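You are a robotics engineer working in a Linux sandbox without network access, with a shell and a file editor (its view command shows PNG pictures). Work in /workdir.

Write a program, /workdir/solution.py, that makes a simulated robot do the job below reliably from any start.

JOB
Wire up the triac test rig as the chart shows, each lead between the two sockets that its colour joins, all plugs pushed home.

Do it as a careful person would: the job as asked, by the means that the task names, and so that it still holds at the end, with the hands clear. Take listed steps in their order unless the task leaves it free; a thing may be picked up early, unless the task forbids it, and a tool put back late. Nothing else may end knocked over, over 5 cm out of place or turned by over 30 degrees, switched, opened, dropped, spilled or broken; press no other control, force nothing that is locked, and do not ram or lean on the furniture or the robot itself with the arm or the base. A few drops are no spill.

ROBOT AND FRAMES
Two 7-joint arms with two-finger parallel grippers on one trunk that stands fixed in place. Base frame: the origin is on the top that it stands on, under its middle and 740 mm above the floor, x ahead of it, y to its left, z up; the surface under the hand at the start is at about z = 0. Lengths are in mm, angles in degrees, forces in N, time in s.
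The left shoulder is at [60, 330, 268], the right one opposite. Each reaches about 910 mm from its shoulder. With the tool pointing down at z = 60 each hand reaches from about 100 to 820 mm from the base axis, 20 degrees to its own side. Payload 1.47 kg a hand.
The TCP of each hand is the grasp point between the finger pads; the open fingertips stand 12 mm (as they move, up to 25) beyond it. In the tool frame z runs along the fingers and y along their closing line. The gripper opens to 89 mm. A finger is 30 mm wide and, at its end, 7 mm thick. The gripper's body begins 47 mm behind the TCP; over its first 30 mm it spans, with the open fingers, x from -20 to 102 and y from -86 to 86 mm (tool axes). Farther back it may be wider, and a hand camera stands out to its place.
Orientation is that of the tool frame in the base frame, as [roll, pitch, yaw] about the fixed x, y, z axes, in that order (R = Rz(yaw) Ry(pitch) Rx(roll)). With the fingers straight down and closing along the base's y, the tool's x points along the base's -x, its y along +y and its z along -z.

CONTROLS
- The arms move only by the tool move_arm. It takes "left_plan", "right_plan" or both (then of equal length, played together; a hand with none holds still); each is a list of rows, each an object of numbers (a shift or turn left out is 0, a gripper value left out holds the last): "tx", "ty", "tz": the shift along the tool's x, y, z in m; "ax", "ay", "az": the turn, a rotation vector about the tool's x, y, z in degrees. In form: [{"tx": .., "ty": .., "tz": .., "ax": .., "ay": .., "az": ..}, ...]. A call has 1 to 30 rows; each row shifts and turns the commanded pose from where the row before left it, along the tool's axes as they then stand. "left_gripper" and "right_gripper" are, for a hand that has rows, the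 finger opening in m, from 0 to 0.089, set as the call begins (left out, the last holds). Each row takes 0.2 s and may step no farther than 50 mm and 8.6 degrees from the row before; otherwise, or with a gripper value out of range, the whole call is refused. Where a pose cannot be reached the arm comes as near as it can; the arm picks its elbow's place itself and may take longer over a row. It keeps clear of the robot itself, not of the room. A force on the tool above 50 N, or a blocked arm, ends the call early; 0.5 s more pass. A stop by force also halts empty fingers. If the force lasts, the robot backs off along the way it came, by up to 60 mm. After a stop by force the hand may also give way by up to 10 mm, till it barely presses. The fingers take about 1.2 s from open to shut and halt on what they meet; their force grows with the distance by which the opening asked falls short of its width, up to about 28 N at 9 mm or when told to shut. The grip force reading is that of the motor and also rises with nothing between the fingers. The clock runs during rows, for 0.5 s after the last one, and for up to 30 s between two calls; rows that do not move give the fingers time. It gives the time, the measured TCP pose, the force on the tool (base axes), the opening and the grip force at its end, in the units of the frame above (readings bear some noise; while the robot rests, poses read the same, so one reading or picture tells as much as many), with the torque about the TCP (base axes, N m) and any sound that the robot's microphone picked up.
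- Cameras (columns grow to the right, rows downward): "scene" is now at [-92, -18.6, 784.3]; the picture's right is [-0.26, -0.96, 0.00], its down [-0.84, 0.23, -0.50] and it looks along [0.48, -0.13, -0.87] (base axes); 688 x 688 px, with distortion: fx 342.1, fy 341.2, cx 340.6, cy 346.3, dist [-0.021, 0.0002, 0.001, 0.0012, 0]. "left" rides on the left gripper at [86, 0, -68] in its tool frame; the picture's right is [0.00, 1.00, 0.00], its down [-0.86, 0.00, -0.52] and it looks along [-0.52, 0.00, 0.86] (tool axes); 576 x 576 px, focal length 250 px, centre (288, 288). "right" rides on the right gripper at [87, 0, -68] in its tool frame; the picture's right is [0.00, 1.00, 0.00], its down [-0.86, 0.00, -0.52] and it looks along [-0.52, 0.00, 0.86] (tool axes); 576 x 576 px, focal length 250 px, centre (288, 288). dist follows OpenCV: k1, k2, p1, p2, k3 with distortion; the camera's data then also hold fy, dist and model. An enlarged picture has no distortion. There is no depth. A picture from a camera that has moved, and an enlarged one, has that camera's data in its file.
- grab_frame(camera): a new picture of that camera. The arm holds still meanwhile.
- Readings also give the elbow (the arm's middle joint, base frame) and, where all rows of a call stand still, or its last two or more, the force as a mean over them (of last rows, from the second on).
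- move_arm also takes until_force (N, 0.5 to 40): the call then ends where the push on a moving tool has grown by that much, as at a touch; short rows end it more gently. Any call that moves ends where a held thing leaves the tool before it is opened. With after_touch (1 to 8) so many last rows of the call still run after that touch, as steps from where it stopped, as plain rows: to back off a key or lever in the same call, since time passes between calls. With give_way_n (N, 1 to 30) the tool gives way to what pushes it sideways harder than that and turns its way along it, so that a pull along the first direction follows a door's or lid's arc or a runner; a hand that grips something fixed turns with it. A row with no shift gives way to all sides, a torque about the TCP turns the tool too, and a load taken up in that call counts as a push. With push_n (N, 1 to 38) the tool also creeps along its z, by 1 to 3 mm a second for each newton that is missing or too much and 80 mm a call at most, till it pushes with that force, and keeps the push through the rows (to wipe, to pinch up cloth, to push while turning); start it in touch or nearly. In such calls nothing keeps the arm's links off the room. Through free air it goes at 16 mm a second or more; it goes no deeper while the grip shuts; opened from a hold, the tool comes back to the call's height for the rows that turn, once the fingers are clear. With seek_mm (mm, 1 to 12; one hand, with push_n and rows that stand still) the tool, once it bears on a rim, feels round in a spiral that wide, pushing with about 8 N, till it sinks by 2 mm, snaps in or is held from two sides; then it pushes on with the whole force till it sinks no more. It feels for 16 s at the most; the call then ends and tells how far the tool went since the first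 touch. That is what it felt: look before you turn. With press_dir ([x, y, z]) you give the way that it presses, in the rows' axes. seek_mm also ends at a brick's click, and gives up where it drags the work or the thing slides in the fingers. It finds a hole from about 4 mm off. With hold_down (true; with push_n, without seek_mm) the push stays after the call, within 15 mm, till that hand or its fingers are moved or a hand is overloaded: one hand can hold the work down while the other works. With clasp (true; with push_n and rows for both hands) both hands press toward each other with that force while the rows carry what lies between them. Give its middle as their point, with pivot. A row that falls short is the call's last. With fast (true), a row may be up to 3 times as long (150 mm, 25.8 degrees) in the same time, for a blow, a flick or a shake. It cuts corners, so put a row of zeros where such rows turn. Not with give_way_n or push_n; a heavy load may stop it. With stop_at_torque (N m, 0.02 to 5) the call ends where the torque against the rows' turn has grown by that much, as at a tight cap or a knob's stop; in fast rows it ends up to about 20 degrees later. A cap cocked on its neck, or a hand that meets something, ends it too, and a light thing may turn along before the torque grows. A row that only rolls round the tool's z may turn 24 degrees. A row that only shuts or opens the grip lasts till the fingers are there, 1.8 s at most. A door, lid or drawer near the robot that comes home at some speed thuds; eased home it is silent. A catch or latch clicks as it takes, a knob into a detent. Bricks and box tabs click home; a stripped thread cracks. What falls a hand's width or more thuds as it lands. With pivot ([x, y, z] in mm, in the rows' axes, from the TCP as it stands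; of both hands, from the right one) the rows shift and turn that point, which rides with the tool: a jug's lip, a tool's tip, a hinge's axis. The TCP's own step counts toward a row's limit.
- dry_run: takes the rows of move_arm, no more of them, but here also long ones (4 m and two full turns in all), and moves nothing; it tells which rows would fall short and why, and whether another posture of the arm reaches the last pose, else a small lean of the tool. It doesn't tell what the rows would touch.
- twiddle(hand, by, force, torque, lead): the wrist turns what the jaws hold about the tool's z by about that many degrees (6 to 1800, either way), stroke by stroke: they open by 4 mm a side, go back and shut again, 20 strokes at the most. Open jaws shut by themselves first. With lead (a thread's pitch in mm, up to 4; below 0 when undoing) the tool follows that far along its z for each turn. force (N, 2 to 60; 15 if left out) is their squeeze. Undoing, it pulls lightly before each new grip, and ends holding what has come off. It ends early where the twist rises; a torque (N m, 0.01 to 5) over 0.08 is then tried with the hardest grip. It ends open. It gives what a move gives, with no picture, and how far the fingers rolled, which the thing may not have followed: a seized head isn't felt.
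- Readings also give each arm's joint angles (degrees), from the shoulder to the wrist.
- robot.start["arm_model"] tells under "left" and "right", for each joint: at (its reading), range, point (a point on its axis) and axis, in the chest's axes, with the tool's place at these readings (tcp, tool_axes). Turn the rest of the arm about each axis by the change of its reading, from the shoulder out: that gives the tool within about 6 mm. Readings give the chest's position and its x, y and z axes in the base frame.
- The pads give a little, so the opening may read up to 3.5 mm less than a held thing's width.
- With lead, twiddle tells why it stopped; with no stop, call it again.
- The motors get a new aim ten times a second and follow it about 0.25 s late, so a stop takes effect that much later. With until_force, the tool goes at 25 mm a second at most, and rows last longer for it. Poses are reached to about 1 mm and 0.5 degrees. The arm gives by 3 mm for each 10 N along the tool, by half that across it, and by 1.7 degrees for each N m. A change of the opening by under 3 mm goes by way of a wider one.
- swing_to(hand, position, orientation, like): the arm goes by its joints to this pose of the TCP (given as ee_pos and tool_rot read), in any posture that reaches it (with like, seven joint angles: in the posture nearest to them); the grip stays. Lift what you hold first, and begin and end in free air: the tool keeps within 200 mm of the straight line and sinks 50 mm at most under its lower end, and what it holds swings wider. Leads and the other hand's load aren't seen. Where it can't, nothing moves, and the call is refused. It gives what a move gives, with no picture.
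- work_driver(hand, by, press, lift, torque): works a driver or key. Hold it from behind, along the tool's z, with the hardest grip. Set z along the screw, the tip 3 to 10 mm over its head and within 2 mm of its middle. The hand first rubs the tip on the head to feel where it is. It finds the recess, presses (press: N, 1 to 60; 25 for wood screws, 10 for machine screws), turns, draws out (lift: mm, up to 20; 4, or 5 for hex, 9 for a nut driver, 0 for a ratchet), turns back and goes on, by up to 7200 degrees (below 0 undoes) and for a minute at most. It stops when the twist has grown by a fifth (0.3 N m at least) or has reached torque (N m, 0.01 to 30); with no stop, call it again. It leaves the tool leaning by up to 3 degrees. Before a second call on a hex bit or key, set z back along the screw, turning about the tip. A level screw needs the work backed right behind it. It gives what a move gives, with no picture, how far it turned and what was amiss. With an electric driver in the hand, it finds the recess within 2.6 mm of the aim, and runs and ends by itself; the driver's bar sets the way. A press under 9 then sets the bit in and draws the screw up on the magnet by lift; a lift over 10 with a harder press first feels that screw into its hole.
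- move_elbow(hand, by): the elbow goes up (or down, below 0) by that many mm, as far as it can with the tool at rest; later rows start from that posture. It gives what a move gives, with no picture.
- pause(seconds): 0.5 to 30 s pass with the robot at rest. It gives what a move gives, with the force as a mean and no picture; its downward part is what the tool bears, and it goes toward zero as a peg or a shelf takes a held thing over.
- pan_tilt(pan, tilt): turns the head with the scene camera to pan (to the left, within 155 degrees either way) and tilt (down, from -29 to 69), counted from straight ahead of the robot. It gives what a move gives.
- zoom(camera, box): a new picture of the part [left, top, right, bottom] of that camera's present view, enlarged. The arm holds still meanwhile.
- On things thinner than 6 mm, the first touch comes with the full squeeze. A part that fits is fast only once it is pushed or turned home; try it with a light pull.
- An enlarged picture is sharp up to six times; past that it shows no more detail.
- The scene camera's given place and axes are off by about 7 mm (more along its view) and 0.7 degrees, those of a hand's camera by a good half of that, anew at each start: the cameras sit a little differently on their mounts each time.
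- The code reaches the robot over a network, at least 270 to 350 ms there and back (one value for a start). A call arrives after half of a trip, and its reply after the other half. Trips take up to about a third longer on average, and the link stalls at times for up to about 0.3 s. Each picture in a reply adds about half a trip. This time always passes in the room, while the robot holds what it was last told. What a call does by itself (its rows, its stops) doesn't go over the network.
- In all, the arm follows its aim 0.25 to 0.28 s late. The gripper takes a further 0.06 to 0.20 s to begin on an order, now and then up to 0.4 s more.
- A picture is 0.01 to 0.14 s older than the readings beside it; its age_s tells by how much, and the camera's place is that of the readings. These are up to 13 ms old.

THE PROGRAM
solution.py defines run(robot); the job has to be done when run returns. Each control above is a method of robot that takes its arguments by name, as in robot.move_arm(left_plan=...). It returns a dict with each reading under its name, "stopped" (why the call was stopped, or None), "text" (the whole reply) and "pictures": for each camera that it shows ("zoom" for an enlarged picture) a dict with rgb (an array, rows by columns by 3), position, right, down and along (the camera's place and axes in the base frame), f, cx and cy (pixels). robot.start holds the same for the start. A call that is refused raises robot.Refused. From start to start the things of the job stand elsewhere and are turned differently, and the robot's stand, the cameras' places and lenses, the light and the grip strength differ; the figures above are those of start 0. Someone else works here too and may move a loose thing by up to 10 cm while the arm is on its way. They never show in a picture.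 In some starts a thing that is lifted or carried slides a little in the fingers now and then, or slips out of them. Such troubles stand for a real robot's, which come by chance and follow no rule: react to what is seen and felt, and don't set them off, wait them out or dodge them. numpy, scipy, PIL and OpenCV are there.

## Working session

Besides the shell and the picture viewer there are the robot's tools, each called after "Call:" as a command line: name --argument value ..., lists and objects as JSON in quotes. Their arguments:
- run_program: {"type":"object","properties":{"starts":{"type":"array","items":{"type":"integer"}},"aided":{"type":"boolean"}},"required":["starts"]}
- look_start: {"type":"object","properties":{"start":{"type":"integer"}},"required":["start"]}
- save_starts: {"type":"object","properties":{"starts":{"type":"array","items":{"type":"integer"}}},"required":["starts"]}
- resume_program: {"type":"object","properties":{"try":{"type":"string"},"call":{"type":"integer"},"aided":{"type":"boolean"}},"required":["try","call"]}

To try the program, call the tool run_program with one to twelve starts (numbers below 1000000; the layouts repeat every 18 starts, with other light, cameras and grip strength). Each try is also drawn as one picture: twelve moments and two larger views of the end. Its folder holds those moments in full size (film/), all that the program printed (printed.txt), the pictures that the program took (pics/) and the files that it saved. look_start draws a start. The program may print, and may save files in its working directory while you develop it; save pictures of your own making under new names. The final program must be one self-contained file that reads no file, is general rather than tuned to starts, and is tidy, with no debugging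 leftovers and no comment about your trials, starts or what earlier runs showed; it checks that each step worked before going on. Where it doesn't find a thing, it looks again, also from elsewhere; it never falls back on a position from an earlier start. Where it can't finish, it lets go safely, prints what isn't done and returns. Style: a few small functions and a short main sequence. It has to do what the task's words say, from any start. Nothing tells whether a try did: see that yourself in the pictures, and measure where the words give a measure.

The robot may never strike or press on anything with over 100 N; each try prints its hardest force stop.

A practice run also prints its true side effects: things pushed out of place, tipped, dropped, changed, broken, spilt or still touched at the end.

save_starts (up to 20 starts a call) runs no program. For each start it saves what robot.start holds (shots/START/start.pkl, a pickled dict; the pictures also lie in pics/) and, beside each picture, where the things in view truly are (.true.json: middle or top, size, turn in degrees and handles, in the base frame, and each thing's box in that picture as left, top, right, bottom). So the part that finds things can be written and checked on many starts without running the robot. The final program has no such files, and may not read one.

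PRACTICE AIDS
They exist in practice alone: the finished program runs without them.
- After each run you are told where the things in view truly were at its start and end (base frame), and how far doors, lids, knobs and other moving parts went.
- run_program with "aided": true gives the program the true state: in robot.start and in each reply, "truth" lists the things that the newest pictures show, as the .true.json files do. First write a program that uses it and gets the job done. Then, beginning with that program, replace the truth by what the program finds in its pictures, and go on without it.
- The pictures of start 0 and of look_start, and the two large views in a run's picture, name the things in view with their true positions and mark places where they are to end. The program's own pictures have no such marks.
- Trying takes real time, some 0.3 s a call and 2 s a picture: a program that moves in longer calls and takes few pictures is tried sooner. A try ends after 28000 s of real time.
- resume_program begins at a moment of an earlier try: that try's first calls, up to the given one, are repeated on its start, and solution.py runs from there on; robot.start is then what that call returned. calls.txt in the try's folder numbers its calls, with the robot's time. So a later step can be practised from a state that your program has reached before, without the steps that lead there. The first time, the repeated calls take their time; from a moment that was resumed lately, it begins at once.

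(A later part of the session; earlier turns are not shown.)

```bash
cd /workdir; cat src/d_cell.py src/e_plug.py src/f_look.py
```

```text
# ---------------------------------------------------------------- the work place

PANEL = 48.0
SOCKETS = np.array([(u, v, 0.0) for u in (35, -40) for v in (95, 57, 19, -19, -57, -95)])
CHART_LEAN, CHART_ROWS = 30.0, np.repeat([163.5, 88.5], 6)
CELL = 2.0
FLOOR = sheet(np.array([370.0, -130, 2]), X, Y, (350, 640), CELL)


class Cell:
    """The robot and all that it has learnt about its work place."""

    def __init__(self, robot):
        self.robot, self.reply = robot, robot.start
        self.arms = self.left, self.right = Arm(self, "left"), Arm(self, "right")
        self.head = robot.start["pictures"]["scene"]
        self.wall, self.rig, self.chart = -1e3, None, None
        self.landmark = None  # the head's first view of the rig, and the rig's pose as that view has it
        self.drift = Pose(np.zeros(3), np.eye(3))  # how the rig has moved since, in its own axes
        self.wiring = {}   # colour: its two sockets, the left one first
        self.plugged = {}  # socket: the pose, on the rig, of the plug in it
        self.latched = 0   # how many plugs were heard to snap in and not to pop out again
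        self.hints = {colour: [] for colour in COLOURS}
        self.covered = np.ones(FLOOR.shape[:2], bool)
        self.chance, self.setbacks = np.random.default_rng(0), 0

    def call(self, name, **arguments):
        try:
            self.reply = {**self.reply, **getattr(self.robot, name)(**arguments)}
        except self.robot.Refused as why:
            raise Setback(f"{name} was refused: {why}") from why
        heard = "".join(line for line in self.reply["text"].splitlines() if "heard" in line)
        self.latched += heard.count("snap") - heard.count("pop")
        return self.reply

    def play(self, plans, **options):
        """Run each arm's rows and tell whether they ran to their end; a stop that was not asked for is a setback."""
        for k in range(0, max(map(len, plans.values())), 30):
            part = {f"{arm.side}_plan": rows[k:k + 30] for arm, rows in plans.items()}
            stopped = self.call("move_arm", **part, **options)["stopped"]
            if stopped and not options:
                raise Setback(stopped)
            if stopped:
                return False
        return True

    def move(self, ways, step=36.0, **options):
        """Move the tools together along straight lines, easing into the last poses."""
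        paths = in_step([[arm.pose] + way for arm, way in ways.items()], step)
        ends = in_step([path[-2:] for path in paths], step / 2.5, 4)
        return self.play({arm: rows_along(path[:-2] + end) + [{}] for arm, path, end in zip(ways, paths, ends)}, **options)

    def make_room(self, ways, opening=OPEN):
        """Tell whether the tools can go these ways together, and move the elbows if that is what it takes."""
        chains, beside = {}, [REST["right" if next(iter(ways)) is self.left else "left"]] if len(ways) > 1 else None
        for arm, path in zip(ways, in_step([[arm.pose] + way for arm, way in ways.items()], 25)):
            found = arm.track(path, opening, beside)
            if not found:
                return False
            chains[arm], beside = found
        return all(arm.swing_to(q) for arm in ways for q in chains[arm])

    def zoom(self, camera, view, size, spot, half):
        ring = spot + half * np.array([turn(Z, angle) @ X for angle in range(0, 360, 30)])
        pixels = np.clip(view.slopes(ring) * view.f + view.middle, 0, size)
        reach = max(np.ptp(pixels, axis=0).max() / 2, size / 12)
        middle = np.clip((pixels.min(0) + pixels.max(0)) / 2, reach, size - reach)
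        box = np.rint(np.r_[middle - reach, middle + reach]).astype(int).tolist()
        return self.call("zoom", camera=camera, box=box)["pictures"]["zoom"]

    def head_view(self, spot, half):
        return View(self.zoom("scene", View(self.head), len(self.head["rgb"]), spot, half), on_hand=False)

    def whim(self):
        """A random cost that grows with a lead's setbacks, so that a try that failed is not simply repeated."""
        return self.chance.normal(0, 10 * min(self.setbacks, 3))

    def on_rig(self, points):
        return self.rig.at + np.asarray(points, float) @ self.rig.axes.T

    def empty(self, colour):
        return [number for number in self.wiring[colour] if number not in self.plugged]

    def obstacles(self):
        big = np.full(3, 2000.0)
        boxes = [Box(at, np.eye(3), big) for at in (-2000 * Z, (self.wall - 2000) * Y, 2720 * X)] + POLE
        if self.rig:
            parts = [((0, 0, -24), (106, 121, 24)), ((90, 0, 0), (16, 121, 13)), ((-82, -38, 0), (14, 24, 13))]
            parts += [(SOCKETS[number], half) for number in self.plugged for half in ((7, 7, 28), (3, 3, 36))]
            boxes += [Box(self.on_rig(at), self.rig.axes, np.array(half)) for at, half in parts]
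        return boxes + [self.chart] * bool(self.chart)


def rest(cell):
    for arm in cell.arms:
        arm.rest()


def find_wall(view):
    """Where the table ends at the wall on the right: the sharpest step from bluish to pale."""
    points = sheet(np.array([350.0, -600, 0]), X, Y, (250, 230), 2.0)
    colours = view.colours(points) + 4
    blueness = np.ma.array(np.log(colours[..., 2] / colours[..., 0]), mask=~view.sees(points))
    steps = np.ma.convolve(np.ma.median(blueness, 0), np.repeat([-1.0, 1.0], 8), "same")
    return points[0, 10 + steps[10:-10].argmax(), 1]


def see_sockets(view, middle, half, pitch):
    return two_rows(round_marks(view, sheet(middle, X, Y, half, pitch), 17.5), X, Y, 38.0)


def rows_pose(marks):
    """The middle of twelve marks, and level axes with y along their rows."""
    left = SOCKETS[:, 1] @ marks
    return Pose(marks.mean(0), turn(Z, np.degrees(np.arctan2(-left[0], left[1]))))


def panel_white(cell, view):
    return np.median(view.colours(sheet(cell.rig.at, X, Y, (60, 100), 4)), (0, 1))


def calibrate(sightings, rig, rig_known):
    """Fit a camera's error, and the rig's pose unless it is known, to (view, sockets seen) pairs."""
    seen = [view.slopes(sockets) for view, sockets in sightings]

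    def moved(p):
        return Pose(rig.at + np.r_[p[6:8], 0], rig.axes @ turn(Z, p[8]))

    def misses(p):
        at, axes = moved(p)
        for view, _ in sightings:
            view.correct(p[:6])
        rays = [(view.slopes(at + SOCKETS @ axes.T) - s).ravel() / 0.001 for (view, _), s in zip(sightings, seen)]
        return np.concatenate(rays + [p[:6] / [5, 5, 12, 0.6, 0.6, 0.6], p[6:] / (0.001 if rig_known else 50)])

    fit = least_squares(misses, np.zeros(9))
    misses(fit.x)
    return fit.x[:6], moved(fit.x)


def read_chart(cell, view, dots):
    """Note where the chart stands and which two sockets each colour joins on it."""
    rays = dots - view.at
    dots = view.at + rays * ((CHART_ROWS - view.at[2]) / rays[:, 2])[:, None]
    at, axes = rows_pose(dots)
    axes = axes @ turn(Y, CHART_LEAN)
    cell.chart = Box(at + axes @ [40, -62.5, 8], axes, np.array([45, 218, 162]))
    patch = sheet(np.zeros(3), axes[:, 2], axes[:, 1], (7, 7), 1.0)
    rgb = np.array([np.median(view.colours(dot + patch), (0, 1)) for dot in dots]) / panel_white(cell, view) + 0.01
    hues = np.log(rgb[:, ::2] / rgb[:, 1:2])
    wanted = np.repeat([*HUES.values(), BLACK_HUE], 2, axis=0)
    _, sockets = linear_sum_assignment(np.linalg.norm(wanted[:, None] - hues, axis=-1) ** 2)
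    for colour, pair in zip(COLOURS, sockets.reshape(6, 2).tolist()):
        cell.wiring[colour] = sorted(pair, key=lambda number: -SOCKETS[number, 1])


def find_rig_and_chart(cell):
    """Find both with the head's camera; where that fails, turn the head and look again."""
    up = turn(Y, CHART_LEAN) @ Z
    for pan, tilt in product((-15, -30, 0), (58, 48)):
        view = cell.head_view(np.array([520.0, -100, 80]), 430)
        sockets = see_sockets(view, np.array([380.0, -160, PANEL]), (220, 340), 1.0)
        dots = two_rows(round_marks(view, sheet(np.array([590.0, -100, 125]), up, Y, (260, 420), 1.5), 24), up, Y, 45)
        if sockets is not None and dots is not None:
            cell.rig = compose(rows_pose(sockets), Pose(-SOCKETS.mean(0), np.eye(3)))
            cell.landmark, cell.drift = (view, cell.rig), Pose(np.zeros(3), np.eye(3))
            return read_chart(cell, view, dots)
        cell.call("pan_tilt", pan=pan, tilt=tilt)
        cell.head = cell.call("grab_frame", camera="scene")["pictures"]["scene"]
    raise Setback("the rig and its chart are not to be seen")


def panel_print(view, rig, margin, pitch):
    """The dark marks on the rig's panel and a margin round it, as seen from straight above."""
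    grey = np.log(view.colours(sheet(rig.at, *rig.axes.T[:2], (100 + margin, 118 + margin), pitch)).max(-1) + 20)
    fine, coarse = (cv2.GaussianBlur(grey, (0, 0), blur / pitch) for blur in (1.5, 12))
    return fine - coarse


def track_rig(cell):
    """Match the panel against the head's first view of it and update the rig's pose; tells whether it has moved."""
    view, (first, start) = cell.head_view(cell.rig.at, 260), cell.landmark
    rig = before = compose(start, cell.drift)
    for pitch, margin, angles in ((2.0, 120, range(-30, 31, 3)), (0.5, 5, np.arange(-2, 2.1, 0.5))):
        poses = [Pose(rig.at, rig.axes @ turn(Z, angle)) for angle in angles]
        marks = panel_print(first, start, 0, pitch)
        scores = np.array([cv2.matchTemplate(panel_print(view, pose, margin, pitch), marks, cv2.TM_CCOEFF_NORMED)
                           for pose in poses])
        k, row, column = np.unravel_index(scores.argmax(), scores.shape)
        rig = shifted(poses[k], poses[k].axes @ [margin - row * pitch, margin - column * pitch, 0])
    step = compose(inverse(before), rig)
    if scores.max() < 0.35 or max(length(compose(step, Pose(at, np.eye(3))).at - at) for at in SOCKETS) < 2:
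        return False
    cell.rig, cell.drift = compose(cell.rig, step), compose(cell.drift, step)
    return True


def adjust_camera(cell, arm):
    """See the sockets from several sides: that tells the camera's error and, the first time, the rig's exact pose."""
    sightings, spot = [], cell.rig.at
    arm.other.rest()
    for poses in (looking(spot, 330, tilt=20), looking(spot, 190), looking(spot, 280, tilt=-22),
                  looking(spot, 280, (90, 60, 30, 0), (35, 25))):
        with suppress(Setback):
            arm.reach(poses)
            view = arm.snap(spot, 130)
            sockets = see_sockets(view, spot, (110, 150), 0.5)
            sightings += [(view, sockets)] * (sockets is not None)
    if len(sightings) < 2:
        raise Setback(f"the {arm.side} camera does not see the sockets")
    arm.camera_fix, cell.rig = calibrate(sightings, cell.rig, rig_known=arm is cell.right)
    arm.white = panel_white(cell, sightings[0][0])


# ---------------------------------------------------------------- plugs

# A plug's pose: the middle of its body, x along the pin, y and z square to its sides.
SHOULDER_X = 14.0
# Body, relief and the start of the cable as rounded boxes: middle, half sizes, rounding.
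PLUG_PARTS = [(0.3 * X, np.array([11.5, 4, 4]), 2.0), (-14 * X, 1.5 * X, 3.1), (-19 * X, 2 * X, 2.3),
              (-24 * X, 3 * X, 1.7)]
CROSS = 28 * np.array([X, -X, Y, -Y])
PITCH = 1.5
Fit = namedtuple("Fit", "pose spread cost")


def plug_pose(at, heading, dip=0):
    return Pose(np.array(at, float), turn(Z, heading) @ turn(Y, dip))


def plug_template(heading):
    """Weights that answer to a plug's body with its cable behind it and nothing in front or beside it."""
    along, across = np.moveaxis((sheet(np.zeros(3), X, Y, (33, 33), PITCH) @ turn(Z, heading))[..., :2], -1, 0)
    across = np.abs(across)
    zones = [(1.0, (np.abs(along) < 13) & (across < 5)),
             (0.25, (np.abs(along + 21) < 6) & (across < 2.2)),
             (-0.4, (np.abs(along) < 14) & (np.abs(across - 12) < 2.5)),
             (-0.4, (np.abs(along - 22) < 4) & (across < 6)),
             (-0.3, (np.abs(along + 24) < 4) & (np.abs(across - 8) < 2.5))]
    return sum(weight * zone / zone.sum() for weight, zone in zones).astype(np.float32)


TEMPLATES = {heading: plug_template(heading) for heading in range(-180, 180, 12)}


def plug_spots(view, colour, plane, half, within=180, least=0.72):
    """Poses in the xy plane of a frame, turned from its x by within at most, where the view may show a plug."""
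    points = sheet(plane.at, *plane.axes.T[:2], (half, half), PITCH)
    image = view.like(colour, points).astype(np.float32)
    headings = [heading for heading in TEMPLATES if abs(heading) <= within]
    scores = np.array([cv2.filter2D(image, -1, TEMPLATES[h], borderType=cv2.BORDER_CONSTANT) for h in headings])
    best = scores.max(0)
    peaks = np.argwhere((best > least) & (best == ndimage.maximum_filter(best, 11)))
    peaks = sorted(peaks.tolist(), key=lambda peak: -best[tuple(peak)])[:8]
    return [Pose(points[r, c], plane.axes @ turn(Z, headings[scores[:, r, c].argmax()])) for r, c in peaks]


def outside(plug, origin, rays):
    """How far each ray passes from the plug; below zero it hits it."""
    d = rays @ plug.axes
    j, k = [1, 2, 0], [2, 0, 1]
    width = np.hypot(d[:, j], d[:, k]) + 1e-9
    nearest = 1e3
    for middle, half, rounding in PLUG_PARTS:
        o = (origin - plug.at) @ plug.axes - middle
        miss = np.abs(o[j] * d[:, k] - o[k] * d[:, j]) - half[j] * np.abs(d[:, k]) - half[k] * np.abs(d[:, j])
        nearest = np.minimum(nearest, (miss / width).max(1) - rounding)
    return nearest


class Outline:
    """What some views show of one colour round a place, to be matched by a plug's outline."""

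    def __init__(self, views, colour, plug, margin=8):
        self.sights, self.areas = [], []
        for view in views:
            ray = unit(plug.at - view.at)
            side = unit(np.cross(ray, view.axes[:, 1]))
            points = sheet(plug.at, side, np.cross(ray, side), (36, 36), 0.8)
            rays = unit(points - view.at)
            gap = outside(plug, view.at, rays.reshape(-1, 3)).reshape(points.shape[:2])
            hidden = np.max([view.like(other, points) for other in HUES if other != colour], 0) > 0.5
            used = view.sees(points) & (gap < margin) & ~(hidden & (plug.axes[2, 0] > -0.7))
            self.sights.append((view.at, rays[used], view.like(colour, points)[used]))
            self.areas.append(0.85 * (gap < 0).sum())

    def fit(self, plug, free, soft=0.4):
        """Adjust what free names: x, y and z of the place, and the plug's roll, dip and heading."""
        chosen = np.array([name in free for name in "xyzrdh"] + [soft < 1])

        def posed(values):
            p = np.zeros(7)
            p[chosen] = values
            return Pose(plug.at + p[:3], plug.axes @ spin(np.radians(p[3:6] * [8, 3, 3]))), 0.5 + p[6] / 3

        def misses(values):
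            pose, spread = posed(values)
            return np.concatenate([expit((spread - outside(pose, origin, rays)) / soft) - seen
                                   for origin, rays, seen in self.sights] + [[(spread - 0.5) * 3]])

        result = least_squares(misses, np.zeros(chosen.sum()), max_nfev=12, ftol=2e-3)
        return Fit(*posed(result.x), 2 * result.cost)

    def match(self, fit):
        """For each view: the colour's share inside the outline less its share just outside."""
        shares = []
        for (origin, rays, seen), area in zip(self.sights, self.areas):
            gap = outside(fit.pose, origin, rays) - fit.spread
            inner, rim = gap < -0.7, (gap > 1) & (gap < 4)
            shares.append(seen[inner].sum() / max(inner.sum(), area, 1) - seen[rim].sum() / max(rim.sum(), 1))
        return shares


def rough_plug(views, colour, plug, depths, free):
    """A plug's pose, roughly, from where the first view shows it and how far along that ray the second one puts it."""
    ray = unit(plug.at - views[0].at)
    inner = sheet(plug.at, *plug.axes.T[:2], (13, 5), 2.0)
    depth = max(depths, key=lambda depth: views[1].like(colour, inner + depth * ray).mean() - abs(depth) / 500)
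    plug = shifted(plug, depth * ray)
    return Outline(views, colour, plug).fit(plug, free, 1.0).pose


def looks_wired(views, colour, plug):
    """Whether a thin cable of the plug's colour leaves its tail."""
    tail = sheet(plug.at - 25 * plug.axes[:, 0], *plug.axes.T[:2], (5, 8), 1.0)
    return any(view.like(colour, tail).max(1).mean() > 0.4 for view in views)


# ---------------------------------------------------------------- looking for plugs that lie about

Lying = namedtuple("Lying", "pose crowding exposure")
SIGHT = 190.0


def stations(cell):
    """Places to look at that together cover the table within reach."""
    x, y, _ = cell.rig.at
    side = max(cell.wall + 130, y - 260)
    places = [(280, side), (480, side), (180, cell.wall + 150), (x - 160, y), (260, y + 250), (260, 240),
              (460, y + 260), (x, y), (480, 240), (140, 100), (x + 150, y), (330, 380)]
    return [np.array([*place, 0.0]) for place in places]


def note_floor(cell, views):
    """Keep where the views show bare table."""
    seen = np.any([view.sees(FLOOR) for view in views], 0)
    cell.covered[seen] = np.all([view.like("table", FLOOR) < 0.4 for view in views], 0)[seen]


def bareness(view, plug):
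    """How much bare table the view shows round what may be a plug."""
    return view.like("table", sheet(plug.at, *plug.axes.T[:2], (30, 24), 3)).mean()


def glance(cell, spot):
    """Look down at a place with the nearer hand and note what may be plugs there. Gives the arm and its view."""
    for arm in cell.arms[::1 if spot[1] > min(cell.rig.at[1] - 30, -200) else -1]:
        with suppress(Setback):
            arm.other.rest()
            arm.reach(looking(spot, 330))
            view = arm.snap(spot, SIGHT)
            note_floor(cell, [view])
            for colour in filter(cell.empty, COLOURS):
                spots = plug_spots(view, colour, plug_pose([*spot[:2], 6], 0), SIGHT + 60)
                hints = [(bareness(view, plug) * looks_wired([view], colour, plug), plug) for plug in spots]
                hints += [hint for hint in cell.hints[colour] if not view.sees(hint[1].at + CROSS).all()]
                cell.hints[colour] = sorted(hints, key=lambda hint: -hint[0])
            return arm, view
    raise Setback("no hand can look there")


def exposure(view, colour, plug):
    """What share of the lead shows in one piece with this plug, before it runs under something."""
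    pieces, _ = ndimage.label(view.like(colour, sheet(plug.at, X, Y, (200, 200), 1.0)) > 0.25, np.ones((3, 3)))
    return min((pieces == pieces[200, 200]).sum() / 2000, 1)


def settle(cell, colour, views, plug):
    """The lying plug that fits the views near a pose, taken as flat unless it clearly is not; or None."""
    outline = Outline(views, colour, plug)
    fit = outline.fit(plug, "xyzdh")
    at, axes = fit.pose
    flat = outline.fit(plug_pose([*at[:2], 6 + PANEL * (at[2] > PANEL - 10)], heading_of(axes[:, 0])), "xyh")
    sunk = at[2] - 10 * abs(axes[2, 0]) < 4.5
    fit = flat if sunk or flat.cost < fit.cost + 7 * len(views) else fit
    at, axes = fit.pose
    if min(outline.match(fit)) < 0.72 or gaps(at, cell.obstacles()) < 0 or not looks_wired(views, colour, fit.pose):
        return None
    beside = sheet(at, *axes.T[:2], (14, 18), 1.0)[:, np.r_[:8, 29:36]]
    crowding = np.mean(np.min([np.max([view.like(c, beside) for c in COLOURS], 0) for view in views], 0))
    return Lying(fit.pose, crowding, max(exposure(view, colour, fit.pose) for view in views))


def inspect(cell, colour, spot):
    """The loose plugs of a colour near a place, measured from two sides."""
    arm, first = glance(cell, spot)
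    hints = [plug for _, plug in cell.hints[colour] if first.sees(plug.at + CROSS).all()]
    if not hints:
        return []
    at, axes = min(hints, key=lambda plug: length(plug.at - spot))
    away = -np.sign(axes[:, 1] @ (at - cell.rig.at))
    arm.reach(orbited(shifted(arm.pose, (at - spot) * [1, 1, 0]), at, axis, angle * away)
              for axis in axes.T[:2] for angle in (22, -22, 14, -14))
    views = [first, arm.snap(at, SIGHT - 40)]
    note_floor(cell, views)
    plugs = []
    for hint in hints:
        if views[1].sees(hint.at + CROSS).all():
            plug = settle(cell, colour, views, rough_plug(views, colour, hint, range(0, -95, -3), "xyzh"))
            if plug and all(length(plug.pose.at - other.pose.at) > 9 for other in plugs):
                plugs.append(plug)
    return plugs


def search(cell, colour):
    """The loose plugs of a colour, find by find: from where they were last seen, then from everywhere."""
    tried = []
    while True:
        likely = [plug.at * [1, 1, 0] for merit, plug in cell.hints[colour] if merit > 0.3]
        doubtful = [plug.at * [1, 1, 0] for _, plug in cell.hints[colour]]
        places = [at for at in likely + stations(cell) + doubtful if all(length(at - old) > 70 for old in tried)]
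        if not places:
            return
        tried.append(places[0])
        with suppress(Setback):
            yield inspect(cell, colour, places[0])
```

```bash
cd /workdir; cat src/g_pick.py src/h_catch.py
```

```text
# ---------------------------------------------------------------- picking a lead up

Pick = namedtuple("Pick", "plug hold opening")
LUMP = 18.0
CLEAR, HIGH_UP = 385.0, 530.0  # tool heights at which a lead's free end clears the table, and all that stands on it
# Ways to take a lying plug, each with its cost.
SKEWS = {0: 0, 20: 20, -20: 20, 35: 40, -35: 40}
LEANS = {0: 0, 25: 4, -20: 6, 45: 10, 58: 14}
SHIFTS = {0: 0, -9: 8, 8: 8, -18: 24}
OPENINGS = {OPEN: 0, 19.0: 12}


def steep_hold(skew, lean, flip, shift, lift):
    """The tool's pose in a lying plug's frame, leaning toward the cable, with the pads lift above the plug's bed."""
    axes = turn(Z, skew) @ turn(Y, -lean) @ turn(Z, 180 + flip) @ DOWN
    tips = np.array([shift, 0, lift - 6 + 15 * abs(np.sin(np.radians(lean)))])
    return Pose(tips - 25.5 * axes[:, 2], axes)


def lumps_but(cell, plug):
    """A function that tells how far points are from what covers the table, leaving out cables and this plug."""
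    covered = cell.covered & (gaps(FLOOR, [Box(plug.at * [1, 1, 0], plug.axes, np.array([22, 10, 30]))]) > 0)
    lumps = cv2.morphologyEx(covered.astype(np.uint8), cv2.MORPH_OPEN, disc(5))
    distances = cv2.distanceTransform(1 - lumps, cv2.DIST_L2, 5) * CELL

    def gap(points):
        level = ndimage.map_coordinates(distances, ((FLOOR[0, 0] - points)[:, :2] / CELL).T, order=1)
        return np.hypot(level, np.maximum(points[:, 2] - LUMP, 0))

    return gap


def hand_room(tool, opening, gap):
    """The hand's least distance from something; gap tells the distance of points from that."""
    balls = hand_balls(opening)
    return (gap(tool.at + balls[:, :3] @ tool.axes.T) - balls[:, 3]).min()


def grasps(cell, plug):
    """For each way to turn the hand, the best hold on a plug, with its cost. Touching loose things costs much."""
    fixed, lumps = partial(gaps, boxes=cell.obstacles()), lumps_but(cell, plug.pose)
    for skew, lean, flip in product(SKEWS, LEANS, (0, 180)):
        choices = []
        for shift, opening in product(SHIFTS, OPENINGS):
            hold = steep_hold(skew, lean, flip, shift, 4.5 if plug.crowding > 0.02 else 2.0)
            tool, wide = compose(plug.pose, hold), opening + 0.4 * abs(skew) * (1 + abs(shift) / 20)
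            if hand_room(tool, wide, fixed) > 0:
                overlap = max(-hand_room(tool, wide, lumps), -hand_room(tool, 10, lumps), 0)
                cost = SHIFTS[shift] + OPENINGS[opening] + 100 * bool(overlap) + 20 * overlap + cell.whim()
                choices.append((cost + SKEWS[skew] + LEANS[lean] + 30 * plug.crowding, Pick(plug.pose, hold, wide)))
        yield from sorted(choices, key=first_item)[:1]


def hoisting(tool):
    """Straight up till the lead hangs free, then higher and toward the middle."""
    inward = (MEETING - tool.at) * [0.3, 0.3, 0]
    return [raised(tool, max(CLEAR, tool.at[2])), raised(shifted(tool, inward), HIGH_UP)]


def plan_pick(arm, picks):
    """The first of the picks that this arm can reach and hoist, with the posture to start from; or None."""
    for pick in picks:
        grasp = compose(pick.plug, pick.hold)
        way = [shifted(backed(grasp, 90), 70 * Z), backed(grasp, 90), grasp, *hoisting(grasp)]
        for q in arm.entries(way, pick.opening):
            return pick, q
    return None


def take(arm, colour, pick, posture):
    """Check from close by that the plug still lies there, and grip it."""
    arm.grip(pick.opening)
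    arm.swing([posture])
    arm.move(backed(compose(pick.plug, pick.hold), 90))
    outline = Outline([arm.snap(pick.plug.at, 50)], colour, pick.plug)
    fit = outline.fit(outline.fit(pick.plug, "xyh", 1.0).pose, "xyh")
    if outline.match(fit)[0] < 0.66:
        raise Setback("the plug is no longer where it was seen")
    grasp = compose(fit.pose, pick.hold)
    arm.move(backed(grasp, 22))
    if not arm.move(grasp, until_force=5):
        arm.move(backed(arm.pose, 1.5))
    if length(arm.pose.at - grasp.at) > 7:
        raise Setback("the fingers met something on their way to the plug")
    arm.grip(0)
    if not arm.holds() or arm.read("opening") > 19:
        raise Setback("the fingers closed on nothing, or on more than the plug")
    arm.hold, arm.ready = pick.hold, False


def pick_up(cell, colour):
    """Find the lead and take it by one of its plugs, by choice the one whose cable lies on top."""
    rest(cell)
    track_rig(cell)
    for plugs in filter(None, search(cell, colour)):
        most = max(plug.exposure for plug in plugs)
        choices = sorted(((cost + 70 * (most - plug.exposure), pick) for plug in plugs
                          for cost, pick in grasps(cell, plug)), key=first_item)
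        for worst, arm in product((100, 180), cell.arms[::1 if plugs[0].pose.at[1] > -200 else -1]):
            arm.other.rest()
            plan = plan_pick(arm, [pick for cost, pick in choices if cost < worst])
            if plan:
                return take(arm, colour, *plan)
    raise Setback("no plug is to be seen that a hand can take")


def let_go(cell, arms, opening):
    cell.play({arm: [{}] for arm in arms}, **{f"{arm.side}_gripper": opening / 1000 for arm in arms})
    for arm in arms:
        arm.hold, arm.ready = None, False


def hoist(cell, arm):
    """Lift the lead clear of everything; if it is caught somewhere, put it back."""
    start = arm.pose
    if not arm.move(*hoisting(start), until_force=20):
        if arm.holds() and start.at[2] < PANEL:
            arm.move(raised(start, min(arm.height, CLEAR)), shifted(start, 8 * Z), step=20)
            let_go(cell, [arm], OPEN)
        raise Setback("the lead is caught or has slipped")


# ---------------------------------------------------------------- passing the lead from hand to hand

# A plug that lies on the table cannot be held so that it can be plugged in; one that hangs from the other hand can.
UPRIGHT_AXES = turn(Y, -53) @ turn(Z, 180) @ DOWN
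UPRIGHT = Pose(np.array([6.0, 0, 4]) - UPRIGHT_AXES @ [15, 0, 25.5], UPRIGHT_AXES)
WIDE = 36.0
HANG_LEAN = 10.0
MEETING = np.array([400.0, -15, 220])  # where the lead's free plug is to hang


def dip_of(arm, lean):
    """How steeply the held plug points down when the tool leans back from it by an angle."""
    return np.degrees(np.arcsin(arm.hold.axes[0, 2])) + lean


def on_own_side(arm, spot, out, up, lean):
    """The held plug's pose, out from a spot toward the arm's side and up, pointing that way; the tool leans out."""
    return plug_pose(spot + turn(Z, arm.outward) @ [out, 0, up], arm.outward, dip_of(arm, lean))


def hanger(arm):
    """The held plug's pose in which the other plug hangs at the meeting place."""
    at, axes = on_own_side(arm, MEETING, 58, 294, HANG_LEAN)
    return Pose(at + 52 * axes[2, 0] * Z, axes)


def free_end(arm):
    """Where the other plug of the lead hangs."""
    at, axes = arm.plug
    return at - 58 * unit(axes[:, 0] * [1, 1, 0]) - (294 + 52 * axes[2, 0]) * Z


def hang(cell, arm):
    """Bring the lead to hang at the meeting place; after a setback, turned some other way."""
    if (np.abs(free_end(arm) - MEETING) < [60, 60, 12]).all() and not cell.setbacks:
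        return
    arm.other.rest()
    if arm.height < CLEAR:
        hoist(cell, arm)
    angles = sorted((0, 30, -30, 60, -60), key=lambda angle: abs(angle) / 10 + cell.whim())
    arm.reach(arm.carrying(*[orbited(hanger(arm), MEETING, Z, angle) for angle in angles]))


def facing(spot, heading, back):
    """The tool's pose, some way back from holding a plug that hangs at a spot."""
    return backed(compose(plug_pose(spot, heading, 90), UPRIGHT), back)


def look_from(cell, arm, spot, headings, back, half):
    for heading in headings:
        goal = facing(spot, arm.outward + heading, back)
        if cell.make_room({arm: [goal]}, WIDE):
            arm.move(goal)
            return arm.snap(spot, half)
    raise Setback("the hand cannot get round the hanging plug")


def fit_hanging(views, colour, plug, rolls=(0,)):
    """The pose of the hanging plug that fits the views near a first guess."""
    outline = Outline(views, colour, plug, 5)
    fits = [outline.fit(Pose(plug.at, plug.axes @ turn(X, roll)), "xyzrdh") for roll in rolls]
    fit = min(fits, key=lambda fit: fit.cost)
    shares = outline.match(fit)
    if shares[-1] < 0.55 or sorted(shares)[1] < 0.68:
        raise Setback("the plug is not seen to hang still")
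    return fit.pose


def see_hanging(cell, arm, colour, spot):
    """The pose of the plug that hangs near a spot, and the three views that tell it."""
    arm.reach([facing(spot, arm.outward, 160)])
    views = [arm.snap(spot, 115), look_from(cell, arm, spot, (32, 22, 14), 150, 115)]
    hints = plug_spots(views[0], colour, plug_pose(spot, arm.outward, 90), 100, 72, 0.45)[:6]
    plugs = [rough_plug(views, colour, hint, range(-90, 90, 3), "xyzdh") for hint in hints]
    merits = [(min(Outline(views, colour, plug).match(Fit(plug, 0, 0))) - length(plug.at - spot) / 400, plug)
              for plug in plugs if (np.abs(plug.at - spot) < [110, 110, 75]).all()]
    merit, plug = max(merits, key=first_item, default=(0, None))
    if merit < 0.25:
        raise Setback("no plug is seen hanging")
    views.append(look_from(cell, arm, plug.at, (-32, -22, -14), 90, 50))
    return fit_hanging(views, colour, plug, (0, 30, -30)), views


def awkwardness(arm, plug):
    """How ill a side of the hanging plug suits the hand: by the way it faces, and by the cable's nearness."""
    cable = Box(plug.at - plug.axes[:, 0] * [10, 10, 0] + 150 * Z, np.eye(3), np.array([2, 2, 90]))
    room = hand_room(compose(plug, UPRIGHT), WIDE, partial(gaps, boxes=[cable]))
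    toward = plug.axes[:, 2] @ turn(Z, arm.outward) @ X
    return 3 * max(14 - room, 0) + 20 * (1 - toward) if room > -2 and toward > 0.3 else np.inf


def closing_in(arm, plug):
    grasp = compose(plug, UPRIGHT)
    return [facing(plug.at, arm.outward, 100), backed(grasp, 80), grasp]


def recentred(pose, plug, angle, part=1.0):
    """Where a pose gets to when the lead is turned about its hanging plug and that is brought to the meeting place."""
    return pose if angle is None else shifted(orbited(pose, plug.at, Z, angle * part), (MEETING - plug.at) * part)


def plan_catch(cell, arm, plug, angles):
    """By which of the angles the other hand has to turn the lead (None: leave it), and the side to take then."""
    holder, choices = arm.other, []
    for angle, roll in product(angles, range(0, 360, 90)):
        side = recentred(Pose(plug.at, plug.axes @ turn(X, roll)), plug, angle)
        choices.append((awkwardness(arm, side) + (0 if angle is None else 20 + abs(angle) / 10), angle, side))
    for cost, angle, side in sorted(choices, key=first_item):
        turning = [recentred(holder.pose, plug, angle, part) for part in (0.5, 1, 1)]
        if cost < np.inf and cell.make_room({holder: turning, arm: closing_in(arm, side)}, WIDE):
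            return angle, side
    raise Setback("the plug hangs turned out of the hand's reach")


def close_on(cell, arm, colour, plug):
    """With the fingers round the plug: see how it hangs between them now, and grip it."""
    view = arm.snap(plug.at, 30)
    view.on_hand = False
    outline = Outline([view], colour, plug, 6)
    fit = outline.fit(plug, "xyz")
    along, across, nearer = (fit.pose.at - plug.at) @ plug.axes
    pushed = -nearer - 2.2 if nearer < -9 else 0.0
    if outline.match(fit)[0] < 0.6 or max(abs(along), abs(across)) > 8 or pushed > 16:
        raise Setback("the plug is not between the fingers")
    arm.move(shifted(arm.pose, plug.axes @ [along + 0.45 * pushed, across, 0]))
    arm.grip(0)
    arm.hold = shifted(UPRIGHT, np.array([0.45, 0, 1]) * pushed)
    arm.ready = arm.holds() and 10.5 < arm.read("opening") < 13 and pushed < 9
    if not arm.ready:
        if arm.other.ready:
            let_go(cell, [arm], WIDE)
        raise Setback("the plug does not sit square in the fingers")


def catch(cell, arm, colour):
    """Take the plug that hangs from the other hand, square on two of its sides."""
    holder = arm.other
    hang(cell, holder)
    arm.grip(WIDE)
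    plug, views = see_hanging(cell, arm, colour, free_end(holder))
    angle, side = plan_catch(cell, arm, plug, [None, *range(-90, 91, 30)])
    if angle is not None:
        arm.move(facing(MEETING, arm.outward, 160))
        holder.move(*[recentred(holder.pose, plug, angle, part) for part in (0.5, 1)])
        plug, views = see_hanging(cell, arm, colour, MEETING)
        _, side = plan_catch(cell, arm, plug, [None])
    arm.move(*closing_in(arm, side)[:2])
    plug = fit_hanging(views + [arm.snap(side.at, 45)], colour, side)
    grasp = compose(plug, UPRIGHT)
    arm.move(backed(grasp, 25), grasp, step=20)
    close_on(cell, arm, colour, plug)


def hand_over(cell, arm):
    """With both plugs held: let this arm's plug down while the other goes up, and leave it hanging."""
    other = arm.other
    for out, angle, lean in product((0, 25), (0, 35, -35), (30, 16, 45)):
        level = max(np.cos(np.radians(dip_of(arm, lean))), 0)
        stops = (130, 150), (10 + 70 * level, 25 + 45 * level + out)
        down = [on_own_side(arm, MEETING, aside + out, up, lean) for aside, up in stops]
        ways = {arm: arm.carrying(*[orbited(plug, plug.at, Z, angle) for plug in down]),
                other: other.carrying(on_own_side(other, MEETING, 70, 130, 15), hanger(other))}
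        if cell.make_room(ways):
            cell.move(ways, step=25)
            let_go(cell, [arm], WIDE)
            return arm.move(backed(arm.pose, 90), step=20)
    let_go(cell, [min(cell.arms, key=lambda hand: hand.height)], WIDE)
    raise Setback("the hands find no way to change places")


def lay_down(cell, arm):
    """Lay the lead that the arm holds on the barest strip of table to the left of the rig."""
    hang(cell, arm)
    lanes = [np.array([330, cell.rig.at[1] + aside, 0]) for aside in (190, 220, 250, 280)]
    lanes.sort(key=lambda lane: cell.covered[(np.abs(FLOOR - lane) < [150, 35, 9]).all(-1)].sum())
    for lane, lean in product(lanes, (6, 25)):
        way = arm.carrying(*[on_own_side(arm, lane + x * X, 0, z, lean) for x, z in ((70, 500), (70, 300), (-80, 45))])
        if cell.make_room({arm: way}):
            return arm.move(*way, until_force=8)
    raise Setback("the hand finds no way down to the table")
```

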